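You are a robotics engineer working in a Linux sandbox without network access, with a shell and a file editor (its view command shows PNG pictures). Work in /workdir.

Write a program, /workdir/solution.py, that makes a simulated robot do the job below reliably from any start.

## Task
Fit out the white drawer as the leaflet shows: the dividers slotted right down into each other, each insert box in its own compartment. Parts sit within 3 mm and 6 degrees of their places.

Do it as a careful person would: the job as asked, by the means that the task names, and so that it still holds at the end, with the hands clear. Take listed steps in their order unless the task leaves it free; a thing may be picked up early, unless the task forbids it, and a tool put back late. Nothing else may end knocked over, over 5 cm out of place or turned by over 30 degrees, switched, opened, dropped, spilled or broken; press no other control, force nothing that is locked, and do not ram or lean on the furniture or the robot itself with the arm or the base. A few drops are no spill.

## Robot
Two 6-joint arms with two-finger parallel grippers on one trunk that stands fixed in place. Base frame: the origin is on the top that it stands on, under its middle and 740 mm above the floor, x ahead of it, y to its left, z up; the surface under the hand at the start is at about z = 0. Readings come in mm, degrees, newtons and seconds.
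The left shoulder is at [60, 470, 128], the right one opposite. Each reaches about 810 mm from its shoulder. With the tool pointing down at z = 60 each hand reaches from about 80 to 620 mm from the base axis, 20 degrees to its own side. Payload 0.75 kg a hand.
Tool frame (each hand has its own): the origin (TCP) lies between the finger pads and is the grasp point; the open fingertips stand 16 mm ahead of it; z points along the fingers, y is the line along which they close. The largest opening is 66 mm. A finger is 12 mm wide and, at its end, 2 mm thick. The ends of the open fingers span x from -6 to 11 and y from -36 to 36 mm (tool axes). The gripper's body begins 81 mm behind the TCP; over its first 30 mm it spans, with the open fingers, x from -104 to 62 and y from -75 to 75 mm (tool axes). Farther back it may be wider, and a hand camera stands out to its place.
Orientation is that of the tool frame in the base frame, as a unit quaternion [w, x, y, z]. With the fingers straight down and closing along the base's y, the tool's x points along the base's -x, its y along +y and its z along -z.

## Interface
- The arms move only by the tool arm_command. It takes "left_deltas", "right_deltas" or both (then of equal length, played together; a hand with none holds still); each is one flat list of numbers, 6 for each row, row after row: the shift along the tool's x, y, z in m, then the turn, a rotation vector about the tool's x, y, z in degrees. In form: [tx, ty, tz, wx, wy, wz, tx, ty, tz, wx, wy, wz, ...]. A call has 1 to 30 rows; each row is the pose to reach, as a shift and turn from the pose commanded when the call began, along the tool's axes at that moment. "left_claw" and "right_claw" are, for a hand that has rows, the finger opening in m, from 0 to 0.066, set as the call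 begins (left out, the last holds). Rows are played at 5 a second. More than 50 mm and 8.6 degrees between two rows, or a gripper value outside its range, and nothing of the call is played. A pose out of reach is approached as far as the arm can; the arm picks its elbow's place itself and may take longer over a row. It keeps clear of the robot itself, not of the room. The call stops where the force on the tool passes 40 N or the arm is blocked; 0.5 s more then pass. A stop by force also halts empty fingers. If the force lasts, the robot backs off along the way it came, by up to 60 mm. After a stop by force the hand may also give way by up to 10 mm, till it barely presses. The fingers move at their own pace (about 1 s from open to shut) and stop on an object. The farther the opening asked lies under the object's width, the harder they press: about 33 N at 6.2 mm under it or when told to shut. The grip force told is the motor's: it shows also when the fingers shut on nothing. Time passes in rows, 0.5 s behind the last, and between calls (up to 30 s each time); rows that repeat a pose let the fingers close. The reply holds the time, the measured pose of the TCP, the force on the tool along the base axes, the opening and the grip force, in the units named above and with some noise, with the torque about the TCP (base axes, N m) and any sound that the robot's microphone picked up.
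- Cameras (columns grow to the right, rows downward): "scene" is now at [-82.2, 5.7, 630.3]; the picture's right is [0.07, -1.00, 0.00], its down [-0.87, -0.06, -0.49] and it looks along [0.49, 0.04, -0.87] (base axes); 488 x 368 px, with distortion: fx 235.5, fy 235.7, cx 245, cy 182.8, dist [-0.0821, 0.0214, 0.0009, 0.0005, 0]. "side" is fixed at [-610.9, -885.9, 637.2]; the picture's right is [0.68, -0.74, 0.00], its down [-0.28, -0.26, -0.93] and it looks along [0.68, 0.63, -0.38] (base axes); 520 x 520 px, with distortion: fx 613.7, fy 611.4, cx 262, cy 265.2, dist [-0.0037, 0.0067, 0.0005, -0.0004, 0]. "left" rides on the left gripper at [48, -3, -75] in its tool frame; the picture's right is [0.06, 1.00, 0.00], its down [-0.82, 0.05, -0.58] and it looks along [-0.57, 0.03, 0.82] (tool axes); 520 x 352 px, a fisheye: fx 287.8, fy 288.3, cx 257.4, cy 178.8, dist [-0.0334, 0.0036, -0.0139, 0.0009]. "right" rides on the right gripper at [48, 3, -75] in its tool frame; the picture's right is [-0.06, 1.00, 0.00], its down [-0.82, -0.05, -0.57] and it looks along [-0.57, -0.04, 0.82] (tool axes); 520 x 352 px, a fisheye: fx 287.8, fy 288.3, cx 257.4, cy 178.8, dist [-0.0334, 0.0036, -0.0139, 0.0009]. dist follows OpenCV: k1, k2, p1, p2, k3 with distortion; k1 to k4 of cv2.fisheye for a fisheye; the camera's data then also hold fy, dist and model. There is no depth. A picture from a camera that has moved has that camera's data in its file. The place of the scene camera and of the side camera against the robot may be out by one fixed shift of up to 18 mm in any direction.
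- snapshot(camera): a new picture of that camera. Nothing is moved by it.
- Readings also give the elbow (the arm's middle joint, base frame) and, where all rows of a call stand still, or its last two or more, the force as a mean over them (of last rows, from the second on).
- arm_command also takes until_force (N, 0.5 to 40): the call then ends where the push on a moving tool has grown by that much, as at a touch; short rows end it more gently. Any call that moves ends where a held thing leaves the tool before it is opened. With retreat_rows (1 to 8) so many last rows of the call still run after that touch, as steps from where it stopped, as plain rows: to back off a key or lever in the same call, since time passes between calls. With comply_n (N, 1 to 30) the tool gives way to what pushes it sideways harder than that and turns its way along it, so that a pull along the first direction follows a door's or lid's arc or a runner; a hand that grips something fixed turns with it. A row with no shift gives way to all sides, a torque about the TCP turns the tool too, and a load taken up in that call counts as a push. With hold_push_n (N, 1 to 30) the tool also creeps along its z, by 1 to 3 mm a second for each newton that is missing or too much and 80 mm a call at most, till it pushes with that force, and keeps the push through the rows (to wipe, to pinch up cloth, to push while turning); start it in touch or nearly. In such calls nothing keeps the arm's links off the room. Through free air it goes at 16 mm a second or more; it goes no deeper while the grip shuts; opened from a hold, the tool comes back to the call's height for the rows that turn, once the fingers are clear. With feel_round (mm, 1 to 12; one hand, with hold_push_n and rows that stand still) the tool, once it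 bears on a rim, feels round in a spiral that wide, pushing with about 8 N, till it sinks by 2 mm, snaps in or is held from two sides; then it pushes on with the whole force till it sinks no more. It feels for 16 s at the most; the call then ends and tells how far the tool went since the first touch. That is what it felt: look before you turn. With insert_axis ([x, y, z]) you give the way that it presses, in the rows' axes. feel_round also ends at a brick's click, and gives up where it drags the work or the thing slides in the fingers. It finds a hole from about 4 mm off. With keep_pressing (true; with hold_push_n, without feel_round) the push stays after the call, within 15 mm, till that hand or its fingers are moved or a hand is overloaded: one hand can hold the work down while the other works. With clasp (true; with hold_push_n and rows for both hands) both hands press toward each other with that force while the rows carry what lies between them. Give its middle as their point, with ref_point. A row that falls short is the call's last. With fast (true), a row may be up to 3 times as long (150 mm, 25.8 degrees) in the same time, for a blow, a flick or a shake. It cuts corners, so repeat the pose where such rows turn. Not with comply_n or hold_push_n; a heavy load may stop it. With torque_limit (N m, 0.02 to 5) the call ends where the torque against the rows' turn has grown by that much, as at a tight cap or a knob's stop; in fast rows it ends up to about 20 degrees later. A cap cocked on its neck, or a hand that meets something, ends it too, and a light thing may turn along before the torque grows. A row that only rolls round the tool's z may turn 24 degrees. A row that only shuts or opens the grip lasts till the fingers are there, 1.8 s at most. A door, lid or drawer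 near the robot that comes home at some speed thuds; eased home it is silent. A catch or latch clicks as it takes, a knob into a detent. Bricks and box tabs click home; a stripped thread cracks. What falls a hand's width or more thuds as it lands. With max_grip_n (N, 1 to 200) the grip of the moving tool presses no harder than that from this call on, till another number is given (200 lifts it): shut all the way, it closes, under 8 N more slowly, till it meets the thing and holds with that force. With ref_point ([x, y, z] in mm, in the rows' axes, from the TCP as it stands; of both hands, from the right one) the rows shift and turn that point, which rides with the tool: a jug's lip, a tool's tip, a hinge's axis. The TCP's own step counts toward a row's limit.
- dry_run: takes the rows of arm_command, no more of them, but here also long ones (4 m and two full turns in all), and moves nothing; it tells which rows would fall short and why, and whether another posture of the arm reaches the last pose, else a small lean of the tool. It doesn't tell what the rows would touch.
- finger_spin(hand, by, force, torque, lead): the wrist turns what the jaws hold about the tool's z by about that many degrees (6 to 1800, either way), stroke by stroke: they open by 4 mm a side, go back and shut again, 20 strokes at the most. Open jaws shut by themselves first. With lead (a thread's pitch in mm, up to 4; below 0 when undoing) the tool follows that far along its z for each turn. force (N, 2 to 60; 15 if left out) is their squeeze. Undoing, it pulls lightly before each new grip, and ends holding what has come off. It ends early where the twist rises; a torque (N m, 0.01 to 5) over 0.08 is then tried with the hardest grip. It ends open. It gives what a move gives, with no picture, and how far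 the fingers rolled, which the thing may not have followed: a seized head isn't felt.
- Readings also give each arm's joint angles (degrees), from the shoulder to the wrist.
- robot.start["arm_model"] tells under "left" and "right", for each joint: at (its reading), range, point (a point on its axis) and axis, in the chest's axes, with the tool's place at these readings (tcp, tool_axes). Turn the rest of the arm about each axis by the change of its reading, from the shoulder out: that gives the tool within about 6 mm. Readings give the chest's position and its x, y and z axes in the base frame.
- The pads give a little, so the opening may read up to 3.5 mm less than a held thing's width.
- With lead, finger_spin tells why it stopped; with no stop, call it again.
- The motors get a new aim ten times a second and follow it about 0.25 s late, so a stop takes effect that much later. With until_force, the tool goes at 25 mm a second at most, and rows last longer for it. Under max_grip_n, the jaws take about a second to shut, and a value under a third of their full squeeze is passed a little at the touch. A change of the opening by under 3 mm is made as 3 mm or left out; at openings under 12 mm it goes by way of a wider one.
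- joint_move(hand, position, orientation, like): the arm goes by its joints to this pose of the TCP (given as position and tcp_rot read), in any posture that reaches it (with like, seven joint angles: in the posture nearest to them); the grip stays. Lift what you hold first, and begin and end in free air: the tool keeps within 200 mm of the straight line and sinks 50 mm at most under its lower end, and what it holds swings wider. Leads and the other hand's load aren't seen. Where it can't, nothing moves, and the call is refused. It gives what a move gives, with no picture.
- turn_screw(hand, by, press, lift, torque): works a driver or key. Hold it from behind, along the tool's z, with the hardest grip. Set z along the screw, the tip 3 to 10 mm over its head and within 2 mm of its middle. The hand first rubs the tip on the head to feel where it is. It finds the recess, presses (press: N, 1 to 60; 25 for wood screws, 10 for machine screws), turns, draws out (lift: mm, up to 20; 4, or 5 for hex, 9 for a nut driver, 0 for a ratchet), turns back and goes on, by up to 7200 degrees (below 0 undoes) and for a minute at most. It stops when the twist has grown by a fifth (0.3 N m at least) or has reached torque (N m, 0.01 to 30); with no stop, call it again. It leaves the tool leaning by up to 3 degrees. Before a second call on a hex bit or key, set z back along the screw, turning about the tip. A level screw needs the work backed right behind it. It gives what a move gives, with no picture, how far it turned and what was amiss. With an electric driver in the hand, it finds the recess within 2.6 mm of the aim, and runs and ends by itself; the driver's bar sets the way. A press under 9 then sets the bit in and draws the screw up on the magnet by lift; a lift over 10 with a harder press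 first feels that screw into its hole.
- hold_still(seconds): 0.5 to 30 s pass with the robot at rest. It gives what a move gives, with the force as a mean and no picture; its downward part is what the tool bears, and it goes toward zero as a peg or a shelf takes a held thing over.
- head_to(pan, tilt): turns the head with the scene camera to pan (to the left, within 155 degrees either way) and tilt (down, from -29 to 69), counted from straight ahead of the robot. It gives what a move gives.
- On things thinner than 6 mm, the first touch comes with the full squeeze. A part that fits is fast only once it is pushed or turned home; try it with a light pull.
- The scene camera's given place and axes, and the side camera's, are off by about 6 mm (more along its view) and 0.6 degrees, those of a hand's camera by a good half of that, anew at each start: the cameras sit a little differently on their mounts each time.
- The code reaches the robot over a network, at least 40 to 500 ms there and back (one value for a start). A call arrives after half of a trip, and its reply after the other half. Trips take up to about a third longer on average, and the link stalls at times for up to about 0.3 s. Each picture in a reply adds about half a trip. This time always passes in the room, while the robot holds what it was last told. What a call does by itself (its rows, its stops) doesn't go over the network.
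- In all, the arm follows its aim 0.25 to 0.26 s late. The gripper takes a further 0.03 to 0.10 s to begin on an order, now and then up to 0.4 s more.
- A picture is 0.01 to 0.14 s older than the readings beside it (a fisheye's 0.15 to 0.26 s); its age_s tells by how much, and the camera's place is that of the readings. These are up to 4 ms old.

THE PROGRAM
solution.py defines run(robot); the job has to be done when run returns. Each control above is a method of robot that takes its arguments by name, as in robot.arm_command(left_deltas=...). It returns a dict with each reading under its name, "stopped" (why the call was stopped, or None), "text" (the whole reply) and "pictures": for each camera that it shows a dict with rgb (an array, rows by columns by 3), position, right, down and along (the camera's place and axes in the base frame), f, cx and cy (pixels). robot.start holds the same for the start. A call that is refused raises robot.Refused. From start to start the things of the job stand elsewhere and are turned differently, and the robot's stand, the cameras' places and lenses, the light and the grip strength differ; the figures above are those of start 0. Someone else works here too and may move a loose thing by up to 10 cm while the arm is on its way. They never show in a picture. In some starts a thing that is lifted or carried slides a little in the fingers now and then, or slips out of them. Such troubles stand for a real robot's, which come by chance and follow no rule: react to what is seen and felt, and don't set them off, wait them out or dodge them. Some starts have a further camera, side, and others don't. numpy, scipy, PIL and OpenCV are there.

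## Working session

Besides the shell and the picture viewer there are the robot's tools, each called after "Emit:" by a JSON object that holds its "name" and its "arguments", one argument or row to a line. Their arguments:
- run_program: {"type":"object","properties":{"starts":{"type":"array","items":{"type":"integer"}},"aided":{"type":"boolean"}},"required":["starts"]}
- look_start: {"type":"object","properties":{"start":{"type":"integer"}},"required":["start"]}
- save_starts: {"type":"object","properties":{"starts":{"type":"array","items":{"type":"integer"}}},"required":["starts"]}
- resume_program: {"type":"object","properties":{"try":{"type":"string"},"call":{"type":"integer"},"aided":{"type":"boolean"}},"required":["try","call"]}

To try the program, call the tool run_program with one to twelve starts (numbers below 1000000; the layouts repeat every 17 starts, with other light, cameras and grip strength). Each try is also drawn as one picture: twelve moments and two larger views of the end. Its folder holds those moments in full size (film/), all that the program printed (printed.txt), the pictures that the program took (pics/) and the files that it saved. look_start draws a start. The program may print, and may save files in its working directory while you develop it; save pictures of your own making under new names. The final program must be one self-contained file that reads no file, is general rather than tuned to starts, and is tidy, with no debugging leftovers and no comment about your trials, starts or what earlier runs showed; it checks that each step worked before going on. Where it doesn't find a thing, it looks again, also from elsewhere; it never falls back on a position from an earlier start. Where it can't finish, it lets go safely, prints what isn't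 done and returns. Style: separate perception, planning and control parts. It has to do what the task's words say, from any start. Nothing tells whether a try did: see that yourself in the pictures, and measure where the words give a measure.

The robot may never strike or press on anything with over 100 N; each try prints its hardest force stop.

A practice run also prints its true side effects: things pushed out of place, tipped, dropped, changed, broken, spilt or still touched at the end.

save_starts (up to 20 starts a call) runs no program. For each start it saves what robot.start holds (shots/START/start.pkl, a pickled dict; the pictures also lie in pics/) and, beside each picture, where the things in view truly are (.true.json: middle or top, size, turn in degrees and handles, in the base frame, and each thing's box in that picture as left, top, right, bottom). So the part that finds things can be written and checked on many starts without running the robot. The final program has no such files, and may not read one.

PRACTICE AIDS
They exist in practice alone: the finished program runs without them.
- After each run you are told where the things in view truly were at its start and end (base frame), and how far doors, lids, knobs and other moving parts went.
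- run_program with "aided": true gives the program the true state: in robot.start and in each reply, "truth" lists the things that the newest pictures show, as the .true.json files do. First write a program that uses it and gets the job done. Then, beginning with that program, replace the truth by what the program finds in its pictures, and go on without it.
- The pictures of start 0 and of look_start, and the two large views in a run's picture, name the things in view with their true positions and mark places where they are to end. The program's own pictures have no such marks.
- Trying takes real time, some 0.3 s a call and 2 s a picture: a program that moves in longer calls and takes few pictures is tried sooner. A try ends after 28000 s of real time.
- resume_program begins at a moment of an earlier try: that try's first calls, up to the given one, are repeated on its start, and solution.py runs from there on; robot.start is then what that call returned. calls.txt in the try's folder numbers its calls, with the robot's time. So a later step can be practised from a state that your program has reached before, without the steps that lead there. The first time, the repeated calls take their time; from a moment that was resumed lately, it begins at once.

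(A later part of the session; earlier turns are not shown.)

```bash
cd /workdir && cat src/f*.py src/c*.py
```

```text
# ======================================================================
# Perception: finding things on the table and reading the leaflet
# ======================================================================

STANDING = np.array([1, 1, 0.002, 0.002, 0.002, 1])      # what may vary of a thing that stands on a level top
PLAN_CENTRE, PLAN_SCALE = np.array([126.3, 0, 69.7]), 0.514      # the plan from above, on the leaflet
COMPARTMENTS = [(PITCH * (column - 1.5), PITCH * (row - 1)) for row in range(3) for column in range(4)]
# For the things that stand on the table: the turns worth trying.
TURNS = {"drawer": range(0, 360, 15), "long holder": range(0, 180, 15), "short holder": range(0, 180, 15),
         "red": range(0, 90, 30), "blue": range(0, 90, 30)}


def in_reach(points):
    return (np.abs(np.asarray(points)[..., :2] - (370, 0)) < (350, 570)).all(-1)


def explained(view, things):
    """Mask of the pixels that show known things, but for the leaflet's foot: things may stand before that."""
    pixels = view.coarse(2)[0]
    distance, surface, _ = view.trace(things, pixels)
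    low = distance > np.linalg.norm(view.on_level(pixels, 15.0) - view.camera.world[:3, 3], axis=-1)
    mask = np.isfinite(distance) & ~((surface == PAPER) & low)
    return cv2.dilate(cv2.resize(mask.astype(np.uint8), tuple(view.picture.size)), np.ones((3, 3), np.uint8))


def standing_poses(view, others, group):
    """The poses on the table of group[0], with what rides on it, in which the colours match a view best."""
    root, things, yaws = group[0], others + group, TURNS[group[0].kind]
    scale = 2 if root.kind in BOXES else 4
    rest = View(view.picture, view.camera, view.hidden | explained(view, others))

    def slid(x, y, yaw, seen, drawn, reach, scale):
        root.local = on_table(x, y, yaw)
        likeness, shift = seen.match_colours(drawn, group, reach, scale)
        step = view.on_level(view.project(root.middle) + shift, root.middle[2]) - root.middle
        taken = any(other.contains(root.middle + step) for other in others if other.kind == root.kind)
        return likeness * (in_reach(root.middle + step) and not taken), x + step[0], y + step[1], yaw

    seeds, places = view.on_level(view.coarse(72)[0], 30.0).reshape(-1, 3), []
    matches = [slid(x, y, yaw, rest, group, 48, scale) for x, y, _ in seeds[in_reach(seeds)] for yaw in yaws]
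    for _, x, y, _ in sorted(matches, reverse=True):
        if len(places) < 8 and all(np.hypot(x - place[0], y - place[1]) > 60 for place in places):
            places.append((x, y))
    spots = [max(slid(x, y, yaw, view, things, 16, scale) for yaw in yaws) for x, y in places]
    spots = [max(slid(x, y, yaw + way * yaws.step / 3, view, things, 8, scale // 2) for way in (-1, 0, 1))
             for _, x, y, yaw in spots]
    lookalikes = yaws if root.kind in BOXES else (0, 180) if root.kind == "drawer" else [0]
    return [on_table(x, y, yaw + way) for _, x, y, yaw in spots for way in lookalikes]


def colour_evidence(view, things, surfaces):
    """For each pixel of the halved picture, from 1 to -1: how much it is of the colour of one of the surfaces."""
    pixels, looks, shown = view.coarse(2)
    surface = view.trace(things, pixels)[1]
    valid = (shown > 0) & (surface != PAPER) & in_reach(view.on_level(pixels, 0.0))
    cast = np.median((looks - LOOKS[surface])[valid], 0) if valid.any() else 0
    unlike = np.linalg.norm(unshaded((looks - cast)[..., None, :] - LOOKS)[..., :2], axis=-1)
    own = np.isin(range(len(LOOKS)), surfaces)
    return np.float32(np.clip((unlike[..., ~own].min(-1) - unlike[..., own].min(-1)) / 0.1, -1, 1) * valid)


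class Relief:
    """How far the table reaches in an overview, and how high the things on it rise."""

    CELL, CORNER, CELLS = 2.0, np.array([0, -600]), (380, 600)

    def __init__(self, overview, things):
        cells = np.stack(np.meshgrid(*map(np.arange, self.CELLS)), -1) * self.CELL + self.CORNER
        heights, self.top = np.zeros((2, *cells.shape[:2]), np.float32)
        for thing in things:
            sky, T = thing.middle * (1, 1, 0) + 1e4 * Z, inverse(thing.world)
            near = np.linalg.norm(cells - sky[:2], axis=-1) < np.linalg.norm(np.ptp(thing.shape.extent, axis=0)) / 2
            rays = unit(np.insert(cells[near], 2, 0, axis=1) - sky)
            depth = -rays[:, 2] * thing.shape.cast(apply(T, sky), rays @ T[:3, :3].T)[0]
            heights[near] = np.maximum(heights[near], sky[2] - depth)
        self.heights = cv2.erode(heights, np.ones((3, 3)))
        bare = ndimage.binary_opening(colour_evidence(overview, things, [TABLE]) > 0.2, np.ones((5, 5)))
        points = (overview.on_level(overview.coarse(2)[0][bare], 0.0)[:, :2] - self.CORNER) / self.CELL
        if len(points):
            cv2.fillConvexPoly(self.top, cv2.convexHull(points.astype(np.int32)), 1)

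    def _read(self, layer, points):
        return sample(layer, (points[..., :2] - self.CORNER) / self.CELL, cv2.INTER_NEAREST)

    def over_table(self, points):
        return self._read(self.top, points)

    def clearance(self, points):
        return points[..., 2] - self._read(self.heights, points)


class Traces:
    """Where views (the last an overview) show a part's colour that no known thing explains, and how it may lie."""

    def __init__(self, views, things, kind):
        self.kind, self.size = kind, np.ptp(SHAPES[kind].extent, axis=0)
        self.centring = pose(-SHAPES[kind].extent.mean(0))
        self.points, self.areas = map(np.vstack, zip(*self._skin()))
        self.relief = Relief(views[-1], things)
        self.maps = [(view, *self._evidence(view, things)) for view in views]

    def _skin(self):
        """Points over each face of the part's outline block, with the area and the normal that each stands for."""
        for axis, side in itertools.product(range(3), (-1, 1)):
            ticks = [((np.arange(n) + 0.5) / n - 0.5) * size for size, n in zip(self.size, self.size // 12 + 1)]
            ticks[axis] = [side * self.size[axis] / 2]
            points = np.array(list(itertools.product(*ticks)))
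            area = self.size.prod() / self.size[axis] / len(points)
            yield points, np.tile(side * np.eye(3)[axis] * area, (len(points), 1))

    def _evidence(self, view, things):
        """The colour's evidence, but none for it where known things have that colour too; and their distance."""
        pixels, own = view.coarse(2)[0], np.append(SHAPES[self.kind].surfaces, [OAK] * (self.kind in DIVIDERS))
        distance, surface, _ = view.trace(things, pixels)
        known = ndimage.binary_dilation(np.isin(surface, own), np.ones((3, 3)))
        most = ~known * self.relief.over_table(view.on_level(pixels, 0.0))
        return np.minimum(colour_evidence(view, things, own), most), np.float32(np.minimum(distance, 1e4))

    def _placed(self, poses):
        return np.einsum("nij,pj->npi", poses[:, :3, :3], self.points) + poses[:, None, :3, 3]

    def score(self, poses):
        """The area of unexplained colour that the part would explain, for poses of its middle."""
        points, areas, total = self._placed(poses), np.einsum("nij,pj->npi", poses[:, :3, :3], self.areas), 0
        for view, evidence, depth in self.maps:
            sight, pixels = view.camera.world[:3, 3] - points, (view.project(points) - 0.5) / 2
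            distance = np.linalg.norm(sight, axis=-1)
            shown = (distance < sample(depth, pixels, cv2.INTER_NEAREST) + 5) & view.picture.covers(2 * pixels)
            facing = np.maximum((areas * sight).sum(-1), 0) / distance
            total = total + (facing * shown * sample(evidence, pixels)).sum(1)
        return total / len(self.maps)

    def hover(self, poses):
        """How far the part would be over what lies beneath it."""
        return self.relief.clearance(self._placed(poses)).min(1)

    def poses(self):
        """The likeliest poses, from a random search."""
        dice, spots = np.random.default_rng(0), []
        for view, evidence, _ in self.maps:
            weight = np.maximum(cv2.blur(evidence, (2, 2)), 1e-3).ravel().astype(float) ** 3
            pixels = dice.choice(view.coarse(2)[0].reshape(-1, 2), 2500, p=weight / weight.sum())
            spots.append(view.on_level(pixels, 25.0))
        spots = np.vstack(spots)
        angles = dice.uniform(0, 180, (len(spots), 3)) * (1, 0, 1)
        angles[::2, 2] = 90 * np.round(angles[::2, 2] / 90)
        along = Rotation.from_euler("ZYX", angles, degrees=True).apply(X) * (self.size[0] - 30)
        states = np.c_[(spots + along * dice.uniform(-0.5, 0.5, (len(spots), 1)))[:, :2], angles]

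        def laid(states):
            poses = np.tile(pose(), (len(states), 1, 1))
            poses[:, :3, :3] = Rotation.from_euler("ZYX", states[:, 2:], degrees=True).as_matrix()
            poses[:, :2, 3] = states[:, :2]
            poses[:, 2, 3] = -self.hover(poses)
            return poses

        states = states[np.argsort(-self.score(laid(states)))[:80]]
        for stride in np.geomspace(14, 1, 14):
            steps = dice.normal(0, stride, (12, *states.shape)) * (dice.random((12, *states.shape)) < 0.6)
            tries = np.r_[[states], states + steps * (1, 1, 100 / self.size[0], 60 / self.size[0], 2.5)]
            scores = self.score(laid(tries.reshape(-1, 5))).reshape(tries.shape[:2])
            states = tries[scores.argmax(0), np.arange(len(states))]
        kept = []
        for new in laid(states)[np.argsort(-scores.max(0))]:
            if len(kept) < 4 and all(cdist(*self._placed(np.array([new, old]))).min(1).max() > 14 for old in kept):
                kept.append(new)
        flips = [turn(X, 0), turn(X, 180)]
        if self.kind in BOXES:
            flips += [turn(axis, way) for axis in (X, Y) for way in (-90, 90)]
        poses = [middle @ flip @ self.centring for middle in kept for flip in flips]
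        return [T for T in poses if T[2, 2] > -0.8]         # a short fall does not stand it on its head


def misplaced_slots(view, things, divider):
    """The move, along or over, that brings a divider's slots to where a view shows them; None if none is needed."""
    T = divider.world
    slots, depths = (SHORT_AT, (29, 34, 39)) if divider.kind == "long" else (LONG_AT, (6, 11, 16))
    eye = apply(inverse(T), view.camera.world[:3, 3])
    shifts = sorted(range(-60, 61, 2), key=abs)
    moves = [pose(X * shift) @ flip for flip in (pose(), above(turn(X, 180), BOARD_HEIGHT)) for shift in shifts]
    points = np.array([[[(x + aside, 0, z) for z in depths] for x in slots] for aside in (-9, 0, 9)])
    points = np.stack([apply(move, points) for move in moves], 1) + Y * np.sign(eye[1]) * BOARD / 2
    pixels = view.project(apply(T, points))
    shown = (view.shows(pixels) & (np.abs(unit(eye - points)[..., 1]) > 0.4)
             & (view.trace(things, pixels)[0] > np.linalg.norm(eye - points, axis=-1) - 5))
    before, slot, after = looks_of(sample(view.picture.rgb, pixels)) * TELLING
    contrast = np.linalg.norm(slot - (before + after) / 2, axis=-1) - 2 * np.linalg.norm(before - after, axis=-1)
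    contrast = np.sqrt(np.maximum(contrast * shown.all(0), 0).min(-1)).sum(-1)
    note('  slots', contrast[:5].max(), contrast.max(), contrast.argmax())
    return moves[contrast.argmax()] if contrast.max() > 1.3 * contrast[:5].max() + 0.2 else None


def best_fit(belief, views, others, group, candidates, doubt, weigh):
    """Fits group[0], with what rides on it, from each candidate pose: the best one's merit, support and belief."""
    root, things = group[0], others + group
    start, results = belief.save(), [(0.0, 0.0, 0.0, None)]
    for candidate in candidates:
        root.local = candidate
        belief.reset(root, doubt, inverse(candidate) @ on_table(*root.middle[:2], yaw_of(candidate), root.middle[2]))
        fit = belief.fit(views, things, group, (14, 10, 6, 3, 3) if views[0].picture.fisheye else (8, 4, 3, 3))
        likeness = np.mean([view.match_colours(things, group, 0, 1 + view.picture.fisheye)[0] for view in views])
        merit = fit.support() * likeness
        results.append((merit * weigh(fit), merit, fit.support(), belief.save()))
        belief.restore(start)
    return max(results, key=lambda result: result[0])[1:]


def find_standing(belief, views, others, group, within):
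    """The belief with group[0] and its riders at their place on the table, or None if they aren't seen."""
    root, last = group[0], group[0].local
    candidates = [last] + [T for T in standing_poses(views[0], others, group) if gap(last, T)[0] < within]
    root.local = last

    def weigh(fit):
        return (not any(other.contains(root.middle) for other in others)) * fit.in_view().sum() ** 0.3

    merit, support, found = best_fit(belief, views, others, group, candidates,
                                     spread(8, TURNS[root.kind].step / 3) * STANDING, weigh)
    note('search', root.kind, merit, support)
    return found if support > 0.7 and merit > 0.35 else None


def find_fallen(belief, views, others, part, nests):
    """The same for a part that may lie any way up, on anything."""
    traces = Traces(views, others, part.kind)
    candidates = traces.poses() + nests
    most = traces.score(candidates @ inverse(traces.centring)).max()
    if most < 100:
        return None

    def weigh(fit):
        middle = (part.local @ inverse(traces.centring))[None]
        likely = (abs(traces.hover(middle)[0]) < 25) * (1.25 if tilt_of(part.local) < 10 else 1.0)
        return likely * np.clip(traces.score(middle)[0] / most + 0.3, 0, 1) * max(fit.evidence(), 0) ** 0.3

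    merit, support, found = best_fit(belief, views, others, [part], candidates, spread(5, 7), weigh)
    note('search', part.kind, merit, support, most)
    return found if support > 0.7 and merit > 0.4 else None


def find_leaflet(belief, view, leaflet):
    """The same for the leaflet: its print is slid along all planes that lean as it does and face the robot."""
    cell, reach = 6, 400
    x, z = np.meshgrid(np.arange(SHEET_WIDTH) - SHEET_WIDTH / 2, np.arange(SHEET_HEIGHT // cell * cell))
    ink = sum(dark * (x >= x0) * (x < x1) * (z >= z0) * (z < z1) for x0, x1, z0, z1, dark in SHEET_PRINT)
    ink = cv2.resize(ink, None, fx=1 / cell, fy=1 / cell, interpolation=cv2.INTER_AREA)
    rows, columns = np.indices(np.add(ink.shape, (0, 2 * reach // cell))) + 0.5
    strip = np.dstack([columns * cell - reach - SHEET_WIDTH / 2, 0 * rows, rows * cell])
    darkness = -looks_of(cv2.GaussianBlur(view.picture.rgb, (0, 0), 0.8))[..., 2]

    def swept(yaw, distance):
        plane = turn(Z, yaw) @ pose(Y * distance) @ turn(X, -SHEET_LEAN)
        pixels = view.project(apply(plane, strip))
        seen = cv2.morphologyEx(sample(darkness, pixels), cv2.MORPH_TOPHAT, np.ones((19, 19)))
        score, overlap = correlate([np.minimum(seen, 1)], view.shows(pixels), [ink], np.ones(ink.shape))
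        score *= np.sqrt(overlap / ink.size)
        return score.max(), yaw, distance, plane @ pose(X * (score.argmax() * cell - reach))

    _, yaw, distance, _ = max(swept(yaw, distance) for yaw in range(-130, -49, 10) for distance in range(250, 750, 10))
    score, _, _, leaflet.local = max(swept(yaw + a, distance + b) for a in range(-6, 7) for b in range(-16, 17, 2))
    note('search', 'leaflet', score, 0)
    return belief.save() if score > 0.45 else None


def read_plan(view, things, leaflet):
    """The compartments (x, y in the drawer) that the plan gives to each colour, or None if it can't be read."""
    patch = np.array(list(itertools.product((-5, 0, 5), [0], (-5, 0, 5))))
    centres = PLAN_CENTRE + PLAN_SCALE * np.insert(COMPARTMENTS, 1, 0, axis=1)
    pixels = view.project(apply(leaflet.world, centres[:, None] + patch))
    shown = view.shows(pixels) & (view.trace(things, pixels)[1] == PAPER)
    colours = looks_of(sample(view.picture.rgb, pixels))[..., :2]
    colours -= np.median(colours, (0, 1))
    plan = {}
    for kind, surface in zip(BOXES, (RED, BLUE)):
        share = colours @ LOOKS[surface, :2] / (LOOKS[surface, :2] ** 2).sum()
        votes = ((share > 0.35) & shown).sum(1)
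        plan[kind] = [place for place, vote, seen in zip(COMPARTMENTS, votes, shown.sum(1)) if vote > seen / 2]
    return plan if all(len(places) == 2 for places in plan.values()) else None


# ======================================================================
# Perception: what the things look like
# ======================================================================

TABLE, WHITE, PLY, FACE, OAK, GROOVE, RED, BLUE, PAPER, DARK_RED, DARK_BLUE = range(11)
# Warmth (red against blue), redness (red against green) and log brightness of each surface.
LOOKS = np.array([(-0.08, -0.035, -0.4), (0.0, 0.0, 0.0), (0.115, 0.04, 0.15), (0.24, 0.085, -0.25),
                  (0.29, 0.11, -0.2), (0.14, 0.05, -0.7), (0.5, 0.43, -0.95), (-0.41, -0.23, -0.95),
                  (0.03, 0.01, 0.15), (0.5, 0.43, -1.8), (-0.41, -0.23, -1.8)])

PITCH = 54.0            # from one compartment to the next
HALF_LENGTH, HALF_WIDTH = 105.0, 78.0       # inside of the drawer
FLOOR, RIM, FRONT_TOP, WALL, GROOVE_DEPTH = 9.0, 58.0, 62.0, 15.0, 5.0
HOLDER_FLOOR, HOLDER_TOP = 6.0, 22.0
BOARD, BOARD_HEIGHT, SLOT = 6.0, 45.0, 7.0
BOX, BOX_HEIGHT, BOX_WALL = 46.0, 60.0, 3.0
LONG_AT = (-PITCH / 2, PITCH / 2)
SHORT_AT = (-PITCH, 0.0, PITCH)


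class Shape:
    """A union of blocks (x0, x1, y0, y1, z0, z1), each with a surface for its x, y and z faces.

    Its edges may be rounded, and it may taper to `foot` times its width at z = 0.
    """

    def __init__(self, blocks, rounding=0.0, foot=1.0):
        bounds = np.array([block[:6] for block in blocks], float).reshape(-1, 3, 2)
        self.low, self.high = bounds[..., 0], bounds[..., 1]
        self.surfaces = np.array([np.broadcast_to(block[6], 3) for block in blocks])
        self.extent = np.array([self.low.min(0), self.high.max(0)])
        self.corners = np.array(list(itertools.product(*self.extent.T)))
        self.edges, self.bulges = map(np.array, zip(*self._creases(bounds)))
        self.rounding, self.foot, self.flare = rounding, foot, (1 - foot) / self.extent[1, 2]
        self.grain = 0.6 + rounding / 4        # how sharply its edges show
        self.edges *= foot / (1 - self.flare * self.edges[..., 2:])

    def _creases(self, bounds):
        """Each edge's ends and, where it is convex, the sum of its faces' normals."""
        cuts = [np.unique(bounds[:, axis]) for axis in range(3)]
        middles = np.stack(np.meshgrid(*[(c[1:] + c[:-1]) / 2 for c in cuts], indexing="ij"), -1)[..., None, :]
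        solid = np.pad(((middles > self.low) & (middles < self.high)).all(-1).any(-1), 1).astype(int)
        for axis in range(3):
            u, v = (axis + 1) % 3, (axis + 2) % 3
            s = solid.transpose(u, v, axis)
            quarters = np.array([s[1:, 1:], s[:-1, 1:], s[1:, :-1], s[:-1, :-1]])
            kind = np.tensordot([1, 2, 4, 8], quarters, 1) * (quarters.sum(0) % 2)
            for i, j in np.argwhere(kind.any(-1)):
                changes = np.flatnonzero(np.diff(kind[i, j]))
                for first, last in zip(changes, changes[1:]):
                    if kind[i, j, last]:
                        ends = np.empty((2, 3))
                        ends[:, u], ends[:, v], ends[:, axis] = cuts[u][i], cuts[v][j], cuts[axis][[first, last]]
                        bulge = np.zeros(3)
                        bulge[[u, v]] = {1: (-1, -1), 2: (1, -1), 4: (-1, 1), 8: (1, 1)}.get(kind[i, j, last], 0)
                        yield ends, bulge

    def cast(self, origin, rays):
        """Distance to, surface of and face axis of the first hit of each ray."""
        scale, growth = self.foot + self.flare * origin[2], self.flare * rays[:, 2]
        origin = origin / scale
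        rays = rays - growth[:, None] * origin          # a projective map takes the taper out
        slopes = 1 / np.where(np.abs(rays) < 1e-9, 1e-9, rays)
        distance, surface, face = np.full(len(rays), np.inf), np.zeros(len(rays), int), np.zeros(len(rays), int)
        a, b = (self.extent - origin)[:, None] * slopes
        near = np.flatnonzero(np.maximum(np.minimum(a, b).max(1), 0) <= np.maximum(a, b).min(1))
        slopes = slopes[near].T.astype(np.float32)[:, None]
        a, b = (np.array([self.low, self.high]) - origin).astype(np.float32).transpose(0, 2, 1)[..., None] * slopes
        entries = np.minimum(a, b)
        entry = entries.max(0)
        entry[(entry > np.maximum(a, b).min(0)) | (entry < 0)] = np.inf
        block, ray = entry.argmin(0), np.arange(len(near))
        distance[near], face[near] = entry[block, ray], entries[:, block, ray].argmax(0)
        surface[near] = self.surfaces[block, face[near]]
        hit = np.isfinite(distance)
        distance[hit] *= scale / (1 - growth[hit] * distance[hit])
        return distance, surface, face


def between_slots(half, slots, width=SLOT):
    """The stretches of -half..half that remain between slots."""
    cuts = [-half] + [at + side * width / 2 for at in slots for side in (-1, 1)] + [half]
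    return list(zip(cuts[::2], cuts[1::2]))


def drawer_shape():
    """Origin under the middle of the inside; the front with its handle faces -y."""
    a, b, wall = HALF_LENGTH, HALF_WIDTH, (WHITE, WHITE, PLY)
    blocks = [(-a - WALL, a + WALL, -b, b, 0, FLOOR, WHITE), (-a - WALL, a + WALL, b, b + WALL, 0, RIM, wall),
              (-126, 126, -b - WALL, -b, 0, FRONT_TOP, (PLY, WHITE, PLY)), (-40, 40, -b - 31, -b - WALL, 33, 43, OAK)]
    for side in (-1, 1):
        inner, groove, core, outer = side * (a + np.array([0, GROOVE_DEPTH, 10, WALL]))
        blocks.append((*sorted((groove, core)), -b, b, 0, RIM, (GROOVE, GROOVE, PLY)))
        blocks.append((*sorted((core, outer)), -b, b, 0, RIM, wall))
        for span in between_slots(b, LONG_AT):
            blocks.append((*sorted((inner, groove)), *span, 0, RIM, (WHITE, GROOVE, PLY)))
    return Shape(blocks)


def divider_shape(length, slots, slots_up):
    """Origin in the middle of the lower edge, x along the board."""
    lower, upper = (0, BOARD_HEIGHT / 2), (BOARD_HEIGHT / 2, BOARD_HEIGHT)
    whole, cut = (lower, upper) if slots_up else (upper, lower)
    thick, wood = (-BOARD / 2, BOARD / 2), (GROOVE, FACE, PLY)
    return Shape([(-length / 2, length / 2, *thick, *whole, wood)]
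                 + [(*span, *thick, *cut, wood) for span in between_slots(length / 2, slots)])


def holder_shape(length, width, slots):
    """Origin under the middle, x along the slots."""
    along = (-length / 2, length / 2)
    return Shape([(*along, -width / 2, width / 2, 0, HOLDER_FLOOR, OAK)]
                 + [(*along, *span, HOLDER_FLOOR, HOLDER_TOP, OAK) for span in between_slots(width / 2, slots, 8)])


def box_shape(colour, inside):
    """Origin under the middle."""
    out, core, inner = BOX / 2 - np.array([0, 0.5, 1]) * BOX_WALL
    blocks = [(-out, out, -out, out, 0, 1, colour), (-inner, inner, -inner, inner, 1, BOX_WALL, inside)]
    for far, near, surfaces in ((out, core, colour), (core, inner, (inside, inside, colour))):
        for span in ((-far, -near), (near, far)):
            blocks += [(*span, -far, far, 1, BOX_HEIGHT, surfaces), (-far, far, *span, 1, BOX_HEIGHT, surfaces)]
    return Shape(blocks, rounding=1.8, foot=0.925)


HOLDER_SLOTS = {"long": (-30.0, 30.0), "short": (-50.0, 0.0, 50.0)}
SHEET_WIDTH, SHEET_HEIGHT, SHEET_LEAN = 420.0, 302.0, 30.0
# The layout of the leaflet (left, right, bottom, top, darkness): lettering, step numbers, part icons and pictures.
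SHEET_PRINT = [(-196, -100, 277, 295, 0.7), (-92, 29, 277, 295, 0.7), (53, 183, 124, 138, 0.7),
               *[(x - 6, x + 6, 248, 270, 1.0) for x in (-195, -92, 8, 109)], (-199, -187, 116, 138, 1.0),
               (-126, -104, 250, 267, 0.4), (178, 195, 247, 269, 1.0), (-124, -107, 114, 137, 1.0),
               *[(x - 40, x + 40, 168, 216, 0.35) for x in (-151, -50, 50, 151)],
               (-200, -100, 15, 105, 0.5), (-85, 35, 35, 110, 0.7), (64, 190, 22, 117, 0.45), (106, 147, 13, 22, 0.6)]
SHAPES = {"drawer": drawer_shape(),
          "long": divider_shape(218, SHORT_AT, True), "short": divider_shape(154, LONG_AT, False),
          "long holder": holder_shape(120, 100, HOLDER_SLOTS["long"]),
          "short holder": holder_shape(100, 140, HOLDER_SLOTS["short"]),
          "red": box_shape(RED, DARK_RED), "blue": box_shape(BLUE, DARK_BLUE),
          "leaflet": Shape([(-SHEET_WIDTH / 2, SHEET_WIDTH / 2, 0, 1, 0, SHEET_HEIGHT, PAPER)])}
DIVIDERS, BOXES = ("long", "short"), ("red", "blue")
PARTS = DIVIDERS + BOXES        # in the order of the leaflet's steps


def title_of(kind):
    return kind + " divider" * (kind in DIVIDERS) + " insert box" * (kind in BOXES)


class Frame:
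    """A pose, in the world or riding on a parent frame; with a kind it is one of the things."""

    def __init__(self, local, parent=None, kind=None):
        self.local, self.parent, self.kind, self.fallen = local, parent, kind, False

    @property
    def title(self):
        return title_of(self.kind)

    @property
    def shape(self):
        return SHAPES[self.kind]

    @property
    def world(self):
        return self.parent.world @ self.local if self.parent else self.local

    @property
    def middle(self):
        return apply(self.world, self.shape.extent.mean(0))

    def contains(self, point):
        inside = apply(inverse(self.world), point)
        return bool(np.all((inside > self.shape.extent[0]) & (inside < self.shape.extent[1])))

    def rides_on(self, frame):
        return self is frame or bool(self.parent and self.parent.rides_on(frame))

    def attach(self, parent):
        self.local = inverse(parent.world) @ self.world if parent else self.world
        self.parent = parent

    def basis(self):
        """The nudge that each of the frame's six unknowns causes."""
        return np.eye(6)

    def correct(self, step):
        self.local = nudge(self.local, step)


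class Hand(Frame):
    """Where a tool truly is: the motors' angles plus their errors, which are its unknowns."""

    def __init__(self, name, chain):
        super().__init__(pose())
        self.name, self.chain = name, chain
        self.motors, self.error, self.opening = np.zeros(6), np.zeros(6), 0.0

    @property
    def joints(self):
        return self.motors + self.error

    def read(self, reply):
        """Takes over new readings; the finely told position refines the coarsely told angles."""
        angles = np.radians(reply[self.name + "_joint angles"])[Chain.JOINTS]
        T = self.chain.forward(angles)
        J = T[:3, :3] @ self.chain.jacobian(angles)[:3]
        miss = np.array(reply[self.name + "_position"]) - T[:3, 3]
        self.motors = angles + J.T @ np.linalg.solve(J @ J.T + 100 ** 2 * np.eye(3), miss)
        self.opening = reply[self.name + "_width"]
        self.local = self.chain.forward(self.joints)

    def basis(self):
        return self.chain.jacobian(self.joints)

    def correct(self, step):
        self.error = self.error + step
        self.local = self.chain.forward(self.joints)
```

```bash
cd /workdir && cat src/a*.py src/b*.py src/d*.py
```

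```text
"""Fits out the drawer as its leaflet shows: the long dividers, the short ones, the red and the blue insert boxes.

Perception fits models of the things to the cameras' pictures, and with them corrects where the hands truly are.
Planning picks the hand, the grip, the look-out for the other hand's camera and the routes.
Control moves the soft arms, slots each part in under both cameras and starts again from a new look after any trouble.
"""
import itertools

import cv2
import numpy as np
from scipy import ndimage
from scipy.spatial.distance import cdist
from scipy.spatial.transform import Rotation

HANDS = ("left", "right")
X, Y, Z = np.eye(3)


# ======================================================================
# Geometry (millimetres; degrees where an angle is named, else radians)
# ======================================================================

def pose(position=(0, 0, 0), rotation=np.eye(3)):
    T = np.eye(4)
    T[:3, :3], T[:3, 3] = rotation, position
    return T


def inverse(T):
    return pose(-T[:3, :3].T @ T[:3, 3], T[:3, :3].T)


def apply(T, points):
    return np.asarray(points, float) @ T[:3, :3].T + T[:3, 3]


def rotation_of(vector):
    return cv2.Rodrigues(np.asarray(vector, float))[0]


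def vector_of(rotation):
    return Rotation.from_matrix(rotation).as_rotvec()


def turn(axis, degrees):
    return pose(rotation=rotation_of(axis * np.radians(degrees)))


def on_table(x, y, yaw, z=0.0):
    return pose((x, y, z)) @ turn(Z, yaw)


def above(T, height):
    return pose(Z * height) @ T


def backed(tool, distance):
    """A tool pose drawn back along the fingers."""
    return tool @ pose(-Z * distance)


def yaw_of(T):
    return np.degrees(np.arctan2(T[1, 0], T[0, 0]))


def tilt_of(T):
    return np.degrees(np.arccos(np.clip(T[2, 2], -1, 1)))


def nudge(T, step):
    """T shifted and turned by a 6-vector given in T's own axes."""
    return T @ pose(step[:3], rotation_of(step[3:]))


def offset(A, B):
    """The 6-vector for which nudge(A, vector) is B."""
    D = inverse(A) @ B
    return np.r_[D[:3, 3], vector_of(D[:3, :3])]


def gap(A, B):
    """Distance and angle (degrees) between two poses."""
    step = offset(A, B)
    return np.linalg.norm(step[:3]), np.degrees(np.linalg.norm(step[3:]))


def unit(v):
    return v / np.maximum(np.linalg.norm(v, axis=-1, keepdims=True), 1e-9)


def spread(shift, degrees):
    """Standard deviations of a pose as a 6-vector."""
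    return np.r_[np.ones(3) * shift, np.radians(np.ones(3) * degrees)]


class Chain:
    """Kinematics of one arm: waist, shoulder, elbow and a roll-pitch-roll wrist."""

    JOINTS = [0, 1, 3, 4, 5, 6]

    def __init__(self, model, chest):
        points = np.array(model["point"])[self.JOINTS] + chest
        at = np.radians(model["at"])[self.JOINTS]
        self.limits = np.radians(model["range"])[self.JOINTS]
        self.mirror = np.sign(model["axis"][0][2])
        self.shoulder = points[1]
        upper = points[2] - points[1]
        self.upper = np.linalg.norm(upper)
        self.fore = np.linalg.norm(points[4] - points[2])
        self.hand = np.linalg.norm(np.array(model["tcp"]) + chest - points[4])
        outward = rotation_of(Z * self.mirror * at[0]) @ X
        self.crook = np.arctan2(upper @ outward, upper[2]) - at[1]

    def frames(self, q):
        """Tool pose, and a point on and the direction of each joint axis."""
        waist = rotation_of(Z * self.mirror * q[0])
        elbow = self.shoulder + waist @ rotation_of(Y * (q[1] + self.crook)) @ Z * self.upper
        fore = waist @ rotation_of(Y * (q[1] + q[2]))
        wrist = elbow + fore[:, 2] * self.fore
        rolled = fore @ rotation_of(Z * self.mirror * q[3])
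        tool = rolled @ rotation_of(Y * q[4]) @ rotation_of(Z * self.mirror * q[5])
        points = np.array([self.shoulder, self.shoulder, elbow, wrist, wrist, wrist])
        axes = np.array([Z * self.mirror, waist[:, 1], waist[:, 1], fore[:, 2] * self.mirror,
                         rolled[:, 1], tool[:, 2] * self.mirror])
        return pose(wrist + tool[:, 2] * self.hand, tool), points, axes

    def forward(self, q):
        return self.frames(q)[0]

    def jacobian(self, q):
        """Shift and turn of the tool, in its own axes, for each joint."""
        T, points, axes = self.frames(q)
        return np.hstack([np.cross(axes, T[:3, 3] - points) @ T[:3, :3], axes @ T[:3, :3]]).T

    def solve(self, T):
        """Elbow-up joint angles for a tool pose, or None if it lies beyond the arm's length."""
        reach = T[:3, 3] - T[:3, 2] * self.hand - self.shoulder
        bend = (reach @ reach - self.upper ** 2 - self.fore ** 2) / (2 * self.upper * self.fore)
        if abs(bend) > 1:
            return None
        bend = np.arccos(bend)
        waist = np.arctan2(reach[1], reach[0])
        lean = (np.arctan2(np.hypot(reach[0], reach[1]), reach[2])
                - np.arctan2(self.fore * np.sin(bend), self.upper + self.fore * np.cos(bend)))
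        W = (rotation_of(Z * waist) @ rotation_of(Y * (lean + bend))).T @ T[:3, :3]
        return np.array([self.mirror * waist, lean - self.crook, bend + self.crook,
                         self.mirror * np.arctan2(W[1, 2], W[0, 2]), np.arccos(np.clip(W[2, 2], -1, 1)),
                         self.mirror * np.arctan2(W[2, 1], -W[2, 0])])


# ======================================================================
# Perception: pictures
# ======================================================================

class Picture:
    """A camera's picture with its lens model and the place that the robot gives for it."""

    FIELD = 1.03      # radians from the axis; beyond it a fisheye's picture is black

    def __init__(self, data):
        self.rgb = np.asarray(data["rgb"], np.float32)
        self.size = np.array(self.rgb.shape[1::-1])
        self.focal = np.array([data["f"], data.get("fy", data["f"])])
        self.centre = np.array([data["cx"], data["cy"]])
        self.dist = np.asarray(data.get("dist", np.zeros(5)), float)
        self.fisheye = data.get("model") == "fisheye"
        u, _, vt = np.linalg.svd(np.c_[data["right"], data["down"], data["along"]])
        self.given = pose(data["position"], u @ vt)

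    def project(self, points):
        """Pixels of points given in the camera's frame."""
        k = self.dist
        if self.fisheye:
            radius = np.maximum(np.hypot(points[..., 0], points[..., 1]), 1e-9)
            angle = np.arctan2(radius, points[..., 2])
            a = np.minimum(angle, 1.2) ** 2
            scale = angle * (1 + a * (k[0] + a * (k[1] + a * (k[2] + a * k[3])))) / radius
            return points[..., :2] * scale[..., None] * self.focal + self.centre
        x, y = np.moveaxis(points[..., :2] / np.maximum(points[..., 2:], 1.0), -1, 0)
        r = np.minimum(x * x + y * y, 4.0)
        scale = 1 + r * (k[0] + r * (k[1] + r * k[4]))
        return np.stack([x * scale + 2 * k[2] * x * y + k[3] * (r + 2 * x * x),
                         y * scale + 2 * k[3] * x * y + k[2] * (r + 2 * y * y)], -1) * self.focal + self.centre

    def rays(self, pixels):
        """Unit directions, in the camera's frame, through pixels."""
        flat = (np.asarray(pixels, float).reshape(-1, 1, 2) - self.centre) / self.focal
        undistort = cv2.fisheye.undistortPoints if self.fisheye else cv2.undistortPoints
        flat = undistort(flat, np.eye(3), self.dist).reshape(np.shape(pixels))
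        return unit(np.concatenate([flat, np.ones_like(flat[..., :1])], -1))

    def covers(self, pixels, margin=2):
        inside = np.all((pixels >= margin) & (pixels <= self.size - 1 - margin), -1)
        if self.fisheye:
            inside &= np.linalg.norm(pixels - self.centre, axis=-1) < self.FIELD * self.focal[0] * 0.94 - margin
        return inside


def sample(image, pixels, method=cv2.INTER_LINEAR):
    """Values of an image at pixels (any leading shape)."""
    shape = pixels.shape[:-1]
    count = int(np.prod(shape))
    grid = np.zeros((count // 512 + 1, 512, 2), np.float32)
    grid.reshape(-1, 2)[:count] = pixels.reshape(-1, 2)
    values = cv2.remap(image, grid, None, method, borderMode=cv2.BORDER_REPLICATE)
    return values.reshape((-1,) + image.shape[2:])[:count].reshape(shape + image.shape[2:])


# ======================================================================
# Perception: fitting the things' edges to pictures
# ======================================================================

TELLING = np.array([1.0, 1.0, 0.2])       # how much each of the LOOKS tells; brightness changes with the light


def looks_of(rgb):
    """Warmth, redness and log brightness, as in LOOKS."""
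    r, g, b = np.moveaxis(np.maximum(rgb, 0), -1, 0)
    return np.stack([(r - b) / (r + b + 12), (r - g) / (r + g + 12), np.log((r + g + b) / 3 + 12)], -1)


def unshaded(looks):
    """The looks less the warmth and redness that shade brings with it."""
    return looks + looks[..., 2:] * np.float32((0.15, 0.055, 0))


def correlate(seen, shown, drawn, region):
    """Slides drawn layers, within a region, over seen ones, where shown: their likeness and overlap at each shift."""
    def total(a, b):
        return cv2.matchTemplate(np.float32(shown * a), np.float32(region * b), cv2.TM_CCORR)

    overlap = total(1, 1) + 1
    both = seen_only = drawn_only = 0
    for a, b in zip(seen, drawn):
        sum_a, sum_b = total(a, 1), total(1, b)
        both = both + total(a, b) - sum_a * sum_b / overlap
        seen_only = seen_only + total(a * a, 1) - sum_a ** 2 / overlap
        drawn_only = drawn_only + total(1, b * b) - sum_b ** 2 / overlap
    return both / (np.sqrt(np.maximum(seen_only * drawn_only, 0)) * 0.8 + 0.2 * drawn_only + 0.05), overlap


class View:
    """A picture, the frame of its camera and a mask of what the robot hides in it."""

    def __init__(self, picture, camera, hidden=None):
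        self.picture, self.camera = picture, camera
        self.hidden = np.zeros(picture.rgb.shape[:2], np.uint8) if hidden is None else hidden
        self._coarse = {}

    def project(self, points):
        return self.picture.project(apply(inverse(self.camera.world), points))

    def shows(self, pixels):
        return self.picture.covers(pixels) & (sample(self.hidden, pixels, cv2.INTER_NEAREST) == 0)

    def trace(self, things, pixels):
        """Distance, surface and face number (-1: none of the things) seen at pixels."""
        C = self.camera.world
        rays = self.picture.rays(pixels).reshape(-1, 3) @ C[:3, :3].T
        distance, surface, face = np.full(len(rays), np.inf), np.full(len(rays), TABLE), np.full(len(rays), -1)
        for number, thing in enumerate(things):
            T = inverse(thing.world)
            d, s, f = thing.shape.cast(apply(T, C[:3, 3]), rays @ T[:3, :3].T)
            first = d < distance
            distance[first], surface[first], face[first] = d[first], s[first], 3 * number + f[first]
        return [a.reshape(pixels.shape[:-1]) for a in (distance, surface, face)]

    def across(self, points, tangents, grain):
        """Pixels of edge points, a step across the edge at each, and the steps that a mm along each axis makes.

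        A step is a pixel long or, close to the camera, `grain` mm.
        """
        pixels = self.project(points)
        slope = np.stack([self.project(points + 0.1 * axis) - pixels for axis in (X, Y, Z)], -1) / 0.1
        along = unit(np.einsum("nij,nj->ni", slope, tangents))
        normals = np.c_[along[:, 1], -along[:, 0]]
        gain = np.einsum("ni,nij->nj", normals, slope)
        length = np.maximum(np.linalg.norm(gain, axis=1) * grain, 1.0)[:, None]
        return pixels, normals * length, gain / length

    def slopes(self, frame, points, gain, owners):
        """How far the owners' points move in the picture (by gain) with each unknown of a frame."""
        T = frame.world
        rides = {owner: owner.rides_on(frame) - self.camera.rides_on(frame) for owner in set(owners)}
        gain = gain @ T[:3, :3] * np.array([rides[owner] for owner in owners])[:, None]
        return np.hstack([gain, np.cross(apply(inverse(T), points), gain)]) @ frame.basis()

    def on_level(self, pixels, height):
        """The points at a height that are seen at pixels."""
        C = self.camera.world
        rays = self.picture.rays(pixels) @ C[:3, :3].T
        return C[:3, 3] + rays * (height - C[2, 3]) / np.minimum(rays[..., 2:], -1e-3)

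    def coarse(self, scale):
        """Pixels, looks and validity of the picture at a coarser scale."""
        if scale not in self._coarse:
            size = self.picture.size // scale
            pixels = (np.stack(np.meshgrid(*map(np.arange, size)), -1) + 0.5) * scale - 0.5
            looks = looks_of(cv2.resize(self.picture.rgb, tuple(size), interpolation=cv2.INTER_AREA))
            self._coarse[scale] = pixels, looks - np.median(looks, (0, 1)), self.shows(pixels).astype(np.float32)
        return self._coarse[scale]

    def match_colours(self, things, tracked, reach, scale):
        """Slides the drawn colours of the tracked things over the picture: best likeness and its shift."""
        pixels, seen, shown = self.coarse(scale)
        corners = self.project(np.vstack([apply(thing.world, thing.shape.corners) for thing in tracked])) / scale
        margin = 4 + 0.1 * np.ptp(corners, axis=0)
        (left, top), (right, bottom) = np.clip([corners.min(0) - margin, corners.max(0) + margin],
                                               0, shown.shape[::-1]).astype(int)
        if min(right - left, bottom - top) < 3:
            return 0.0, np.zeros(2)
        _, surface, face = self.trace(things, pixels[top:bottom, left:right])
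        mine = np.isin(face // 3, [things.index(thing) for thing in tracked]).astype(np.uint8)
        if not mine.any():
            return 0.0, np.zeros(2)
        region = cv2.dilate(mine, np.ones((7, 7), np.uint8)).astype(np.float32)
        pad = reach // scale
        window = np.s_[top:bottom + 2 * pad, left:right + 2 * pad]
        seen, drawn = (np.moveaxis(unshaded(looks) * TELLING, -1, 0) for looks in (seen, LOOKS[surface]))
        *seen, shown = (np.pad(layer, pad)[window] for layer in (*seen, shown))
        score, overlap = correlate(seen, shown, drawn, region)
        score *= (overlap / overlap.max()) ** 0.15
        return score.max(), (np.array(np.unravel_index(score.argmax(), score.shape))[::-1] - pad) * scale


class Probes:
    """Short scan lines across the edges that a view should show, and the edges found along them."""

    STEP = 0.5        # px between the readings of a scan line

    def __init__(self, view, points, tangents, owners, expected, leeway, trust, reach, grain=0.0):
        self.view, self.points, self.owners, self.trust = view, points, owners, trust
        self.pixels, self.normals, self.gain = view.across(points, tangents, grain)
        self.contrast = np.linalg.norm(expected * TELLING, axis=1) > 0.1
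        self._scan(expected, leeway, reach)

    def _scan(self, expected, leeway, reach):
        s = np.arange(-reach - 2, reach + 2.01, self.STEP)
        line = self.pixels[:, None] + self.normals[:, None] * s[:, None]
        aside = self.normals[:, None, ::-1] * (1, -1)
        rgb = np.mean([sample(self.view.picture.rgb, line + k * aside, cv2.INTER_CUBIC) for k in (-1.2, 0, 1.2)], 0)
        slope = ndimage.gaussian_filter1d(rgb, 1.2, 1, order=1) / self.STEP
        strength = np.linalg.norm(slope @ np.array([(0.25, 0.25, 0.25), (1, 0, -1), (0.5, -0.5, 0)]).T, axis=-1)
        before, here, after = strength[:, 3:-5], strength[:, 4:-4], strength[:, 5:-3]
        peak = (here > before) & (here >= after)
        self.found = s[4:-4] + peak * self.STEP * 0.5 * (after - before) / np.maximum(2 * here - before - after, 1e-6)
        looks = looks_of(rgb)
        change = looks[:, 7:-1] - looks[:, 1:-7]
        likeness = np.exp(-0.5 * ((unshaded(change - expected[:, None]) / leeway[:, None]) ** 2).sum(-1))
        clarity = here / (rgb[:, 4:-4].mean(-1) + 40)
        shown = self.view.shows(line)
        self.quality = peak * likeness * clarity ** 2 / (clarity ** 2 + 0.06 ** 2) * shown[:, 4:-4]


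def probe_things(view, things, tracked, reach):
    """Probes on the visible edges of the tracked things, or None; the other things only hide them."""
    ends = np.concatenate([apply(thing.world, thing.shape.edges) for thing in tracked])
    owners = np.concatenate([[thing] * len(thing.shape.edges) for thing in tracked])
    pixels, spacing = view.project(ends), 5.0 if view.picture.fisheye else 3.0
    counts = np.minimum(np.linalg.norm(pixels[:, 1] - pixels[:, 0], axis=1) / spacing + 0.3, 80).astype(int)
    edge = np.repeat(np.arange(len(ends)), counts)
    share = (np.arange(len(edge)) - (np.cumsum(counts) - counts)[edge] + 0.5) / counts[edge]
    run = ends[edge, 1] - ends[edge, 0]
    points, tangents = ends[edge, 0] + run * share[:, None], unit(run)
    grain = np.array([owner.shape.grain for owner in owners])[edge]
    pixels, normals, _ = view.across(points, tangents, grain)
    keep = np.flatnonzero(view.shows(pixels))
    if len(keep):
        distance = np.linalg.norm(points[keep] - view.camera.world[:3, 3], axis=1)
        keep = keep[view.trace(things, pixels[keep])[0] > distance - 0.5]
    if not len(keep):
        return None
    sides = np.array([-2.2, -0.3, 0.3, 2.2])[:, None, None]
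    _, surface, face = view.trace(things, pixels[keep] + normals[keep] * sides)
    looks = LOOKS[surface]
    inner, outer = looks[2] - looks[1], looks[3] - looks[0]
    clean = (surface[0] == surface[1]) & (surface[2] == surface[3]) & (face[0] == face[1]) & (face[2] == face[3])
    stark = (inner[:, 0] * outer[:, 0] > 0.01) & (np.abs(outer[:, 0] - inner[:, 0]) < 1.2 * np.abs(inner[:, 0]))
    trust = np.where(stark, np.where(clean, 1.0, 0.4), 0.25 * (clean & (face[1] % 3 != face[2] % 3)))
    trust /= 1 + np.bincount(edge[keep], trust > 0)[edge[keep]] / 12
    used = trust > 0
    if not used.any():
        return None
    leeway = np.where((surface == PAPER).any(0)[:, None], (0.12, 0.08, 1.0), (0.06, 0.045, 1.0)) + 0.45 * np.abs(outer)
    leeway[(np.abs(looks[..., 1]) > 0.2).all(0), :2] += 0.2        # strong colours change with the light
    keep = keep[used]
    bulges = np.concatenate([thing.shape.bulges @ thing.world[:3, :3].T for thing in tracked])[edge[keep]]
    outward = unit(np.cross(tangents[keep], points[keep] - view.camera.world[:3, 3]))
    jut = (outward * bulges).sum(1)
    worn = (jut - np.clip(jut, -1, 1)) * [owner.shape.rounding for owner in owners[edge[keep]]]
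    return Probes(view, points[keep] - outward * worn[:, None], tangents[keep], owners[edge[keep]],
                  outer[used], leeway[used], trust[used], reach, grain[keep])


class Belief:
    """The joint uncertainty of all frames: of the things, the hands and the scene camera."""

    def __init__(self):
        self.frames, self.covariance = [], np.zeros((0, 0))

    def span(self, frames):
        return np.concatenate([6 * self.frames.index(frame) + np.arange(6) for frame in frames])

    def doubt(self, *frames):
        return self.covariance[np.ix_(self.span(frames), self.span(frames))]

    def loosen(self, frame, deviations, about=pose()):
        """Adds uncertainty, given in the axes of a pose `about` within the frame."""
        R, lever = about[:3, :3], np.cross(about[:3, 3], about[:3, :3].T).T
        moves = np.block([[R, lever], [np.zeros((3, 3)), R]]) * deviations
        self.covariance[np.ix_(self.span([frame]), self.span([frame]))] += moves @ moves.T

    def reset(self, frame, deviations, about=pose()):
        if frame not in self.frames:
            self.frames.append(frame)
            self.covariance = np.pad(self.covariance, (0, 6))
        self.covariance[self.span([frame])] = self.covariance[:, self.span([frame])] = 0
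        self.loosen(frame, deviations, about)

    def save(self):
        return self.covariance.copy(), [(frame, dict(vars(frame))) for frame in self.frames]

    def restore(self, saved):
        self.covariance, self.frames = saved[0].copy(), [frame for frame, _ in saved[1]]
        for frame, state in saved[1]:
            vars(frame).update(state)

    def fit(self, views, things, tracked, reaches, slide=0):
        """Fits the tracked things in the views and passes what that tells on to all other frames.

        With `slide` (px), the things' colours are first slid onto those in each picture.
        """
        riders = list(tracked) + [view.camera for view in views]
        involved = [frame for frame in self.frames if any(rider.rides_on(frame) for rider in riders)]
        fit = Fit(involved, self.doubt(*involved))
        for view in views if slide else ():
            fit.slide(view, tracked[0], view.match_colours(things, tracked, slide, 4 if slide > 20 else 2)[1])
        fit.run(lambda reach: [probe_things(view, things, tracked, reach) for view in views], reaches)
        gain = np.linalg.solve(fit.prior, self.covariance[self.span(involved)]).T
        for frame, step in zip(self.frames, (gain @ fit.moved).reshape(-1, 6)):
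            if frame not in involved:
                frame.correct(step)
        self.covariance = self.covariance - gain @ (fit.prior - fit.covariance) @ gain.T
        self.covariance = (self.covariance + self.covariance.T) / 2
        return fit


class Fit:
    """Corrects frames, within their prior covariance, so that predicted edges meet pictured ones."""

    NOISE = 0.35      # px
    CLUTTER = 0.06    # an edge of less quality than this counts as not found

    def __init__(self, frames, prior):
        self.frames, self.prior, self.covariance = frames, prior, prior
        self.moved, self.score, self.probes = np.zeros(len(prior)), 0.0, []
        self.owners = self.matched = self.trust = np.zeros(0)

    def slide(self, view, thing, shift):
        """The likeliest correction that shifts a thing so in a picture."""
        middle = np.tile(thing.middle, (2, 1))
        gain = np.stack([view.project(middle[0] + axis) - view.project(middle[0]) for axis in (X, Y, Z)], -1)
        J = np.hstack([view.slopes(frame, middle, gain, [thing, thing]) for frame in self.frames])
        self._correct(self.prior @ J.T @ np.linalg.solve(J @ self.prior @ J.T + 2 * np.eye(2), shift))

    def run(self, probe, reaches):
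        """`probe(reach)` gives the Probes for the frames as they stand."""
        for reach in reaches:
            self.probes = [p for p in probe(reach) if p]
            if self.probes:
                self._improve(reach)
        return self

    def in_view(self, *things):
        """The weight of each probe on a clear edge of the things, or of any thing."""
        return self.trust * np.array([not things or owner in things for owner in self.owners], bool)

    def support(self, *things):
        """The share of those edges that was found; 0 if hardly any is in view."""
        weights = self.in_view(*things)
        return float(weights @ self.matched) / (weights.sum() + 0.5)

    def evidence(self):
        """What the edges found say for the fit, less what those not found say against it."""
        return float(self.trust @ (3.0 * self.matched - 2))

    def _correct(self, step):
        self.moved = self.moved + step
        for frame, part in zip(self.frames, step.reshape(-1, 6)):
            frame.correct(part)

    def _improve(self, reach):
        J = np.block([[p.view.slopes(frame, p.points, p.gain, p.owners) for frame in self.frames] for p in self.probes])
        quality, found, trust, contrast, self.owners = (np.concatenate([getattr(p, name) for p in self.probes])
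                                                        for name in ("quality", "found", "trust", "contrast", "owners"))
        stiffness = np.linalg.inv(self.prior)
        best = np.argsort(-quality, 1)[:, :max(3, int(reach * 0.6))]
        quality, found = np.take_along_axis(quality, best, 1), np.take_along_axis(found, best, 1)

        def settle(step, widths):
            for width in widths:
                pull = quality * np.exp(-0.5 * np.minimum(((found - (J @ step)[:, None]) / width) ** 2, 60))
                match, pull = pull.max(1), pull ** 2
                aim = (pull * found).sum(1) / np.maximum(pull.sum(1), 1e-30)
                weight = trust * match / (match + 2 * self.CLUTTER) / max(self.NOISE, width / 2) ** 2
                information = J.T * weight @ J + stiffness
                step = np.linalg.solve(information, J.T @ (weight * aim) - stiffness @ self.moved)
            total = step + self.moved
            return trust @ np.log1p(match / self.CLUTTER) - 0.5 * total @ stiffness @ total, step, information, match

        results = [settle(np.zeros(len(self.prior)), np.geomspace(reach / 2, 0.7, 10))]
        if reach > 5:
            guesses = self._guesses(J, quality, found, trust, reach)
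            results += [settle(step, np.geomspace(2.5, 0.7, 7)) for step in guesses]
        self.score, step, information, match = max(results, key=lambda result: result[0])
        self.covariance = np.linalg.inv(information)
        self.matched, self.trust = match > self.CLUTTER, trust * contrast
        self._correct(step)

    def _guesses(self, J, quality, found, trust, reach):
        """The most promising of many steps drawn from the frames' uncertainty."""
        draws = np.random.default_rng(0).standard_normal((100 * reach, len(J.T))) @ np.linalg.cholesky(self.prior).T
        shifts = draws @ J.T
        scale = min(1.0, 0.55 * reach / max(shifts.std(), 1e-6))
        grid = np.arange(-reach - 6, reach + 7)
        table = (quality[..., None] * np.exp(-0.5 * ((found[..., None] - grid) / 2.0) ** 2)).max(1)
        cells = np.clip(np.rint(shifts * scale - grid[0]).astype(int), 0, len(grid) - 1)
        scores = np.log1p(table / (3 * self.CLUTTER))[np.arange(len(J)), cells] @ trust
        return draws[np.argsort(-scores)[:reach]] * scale
```

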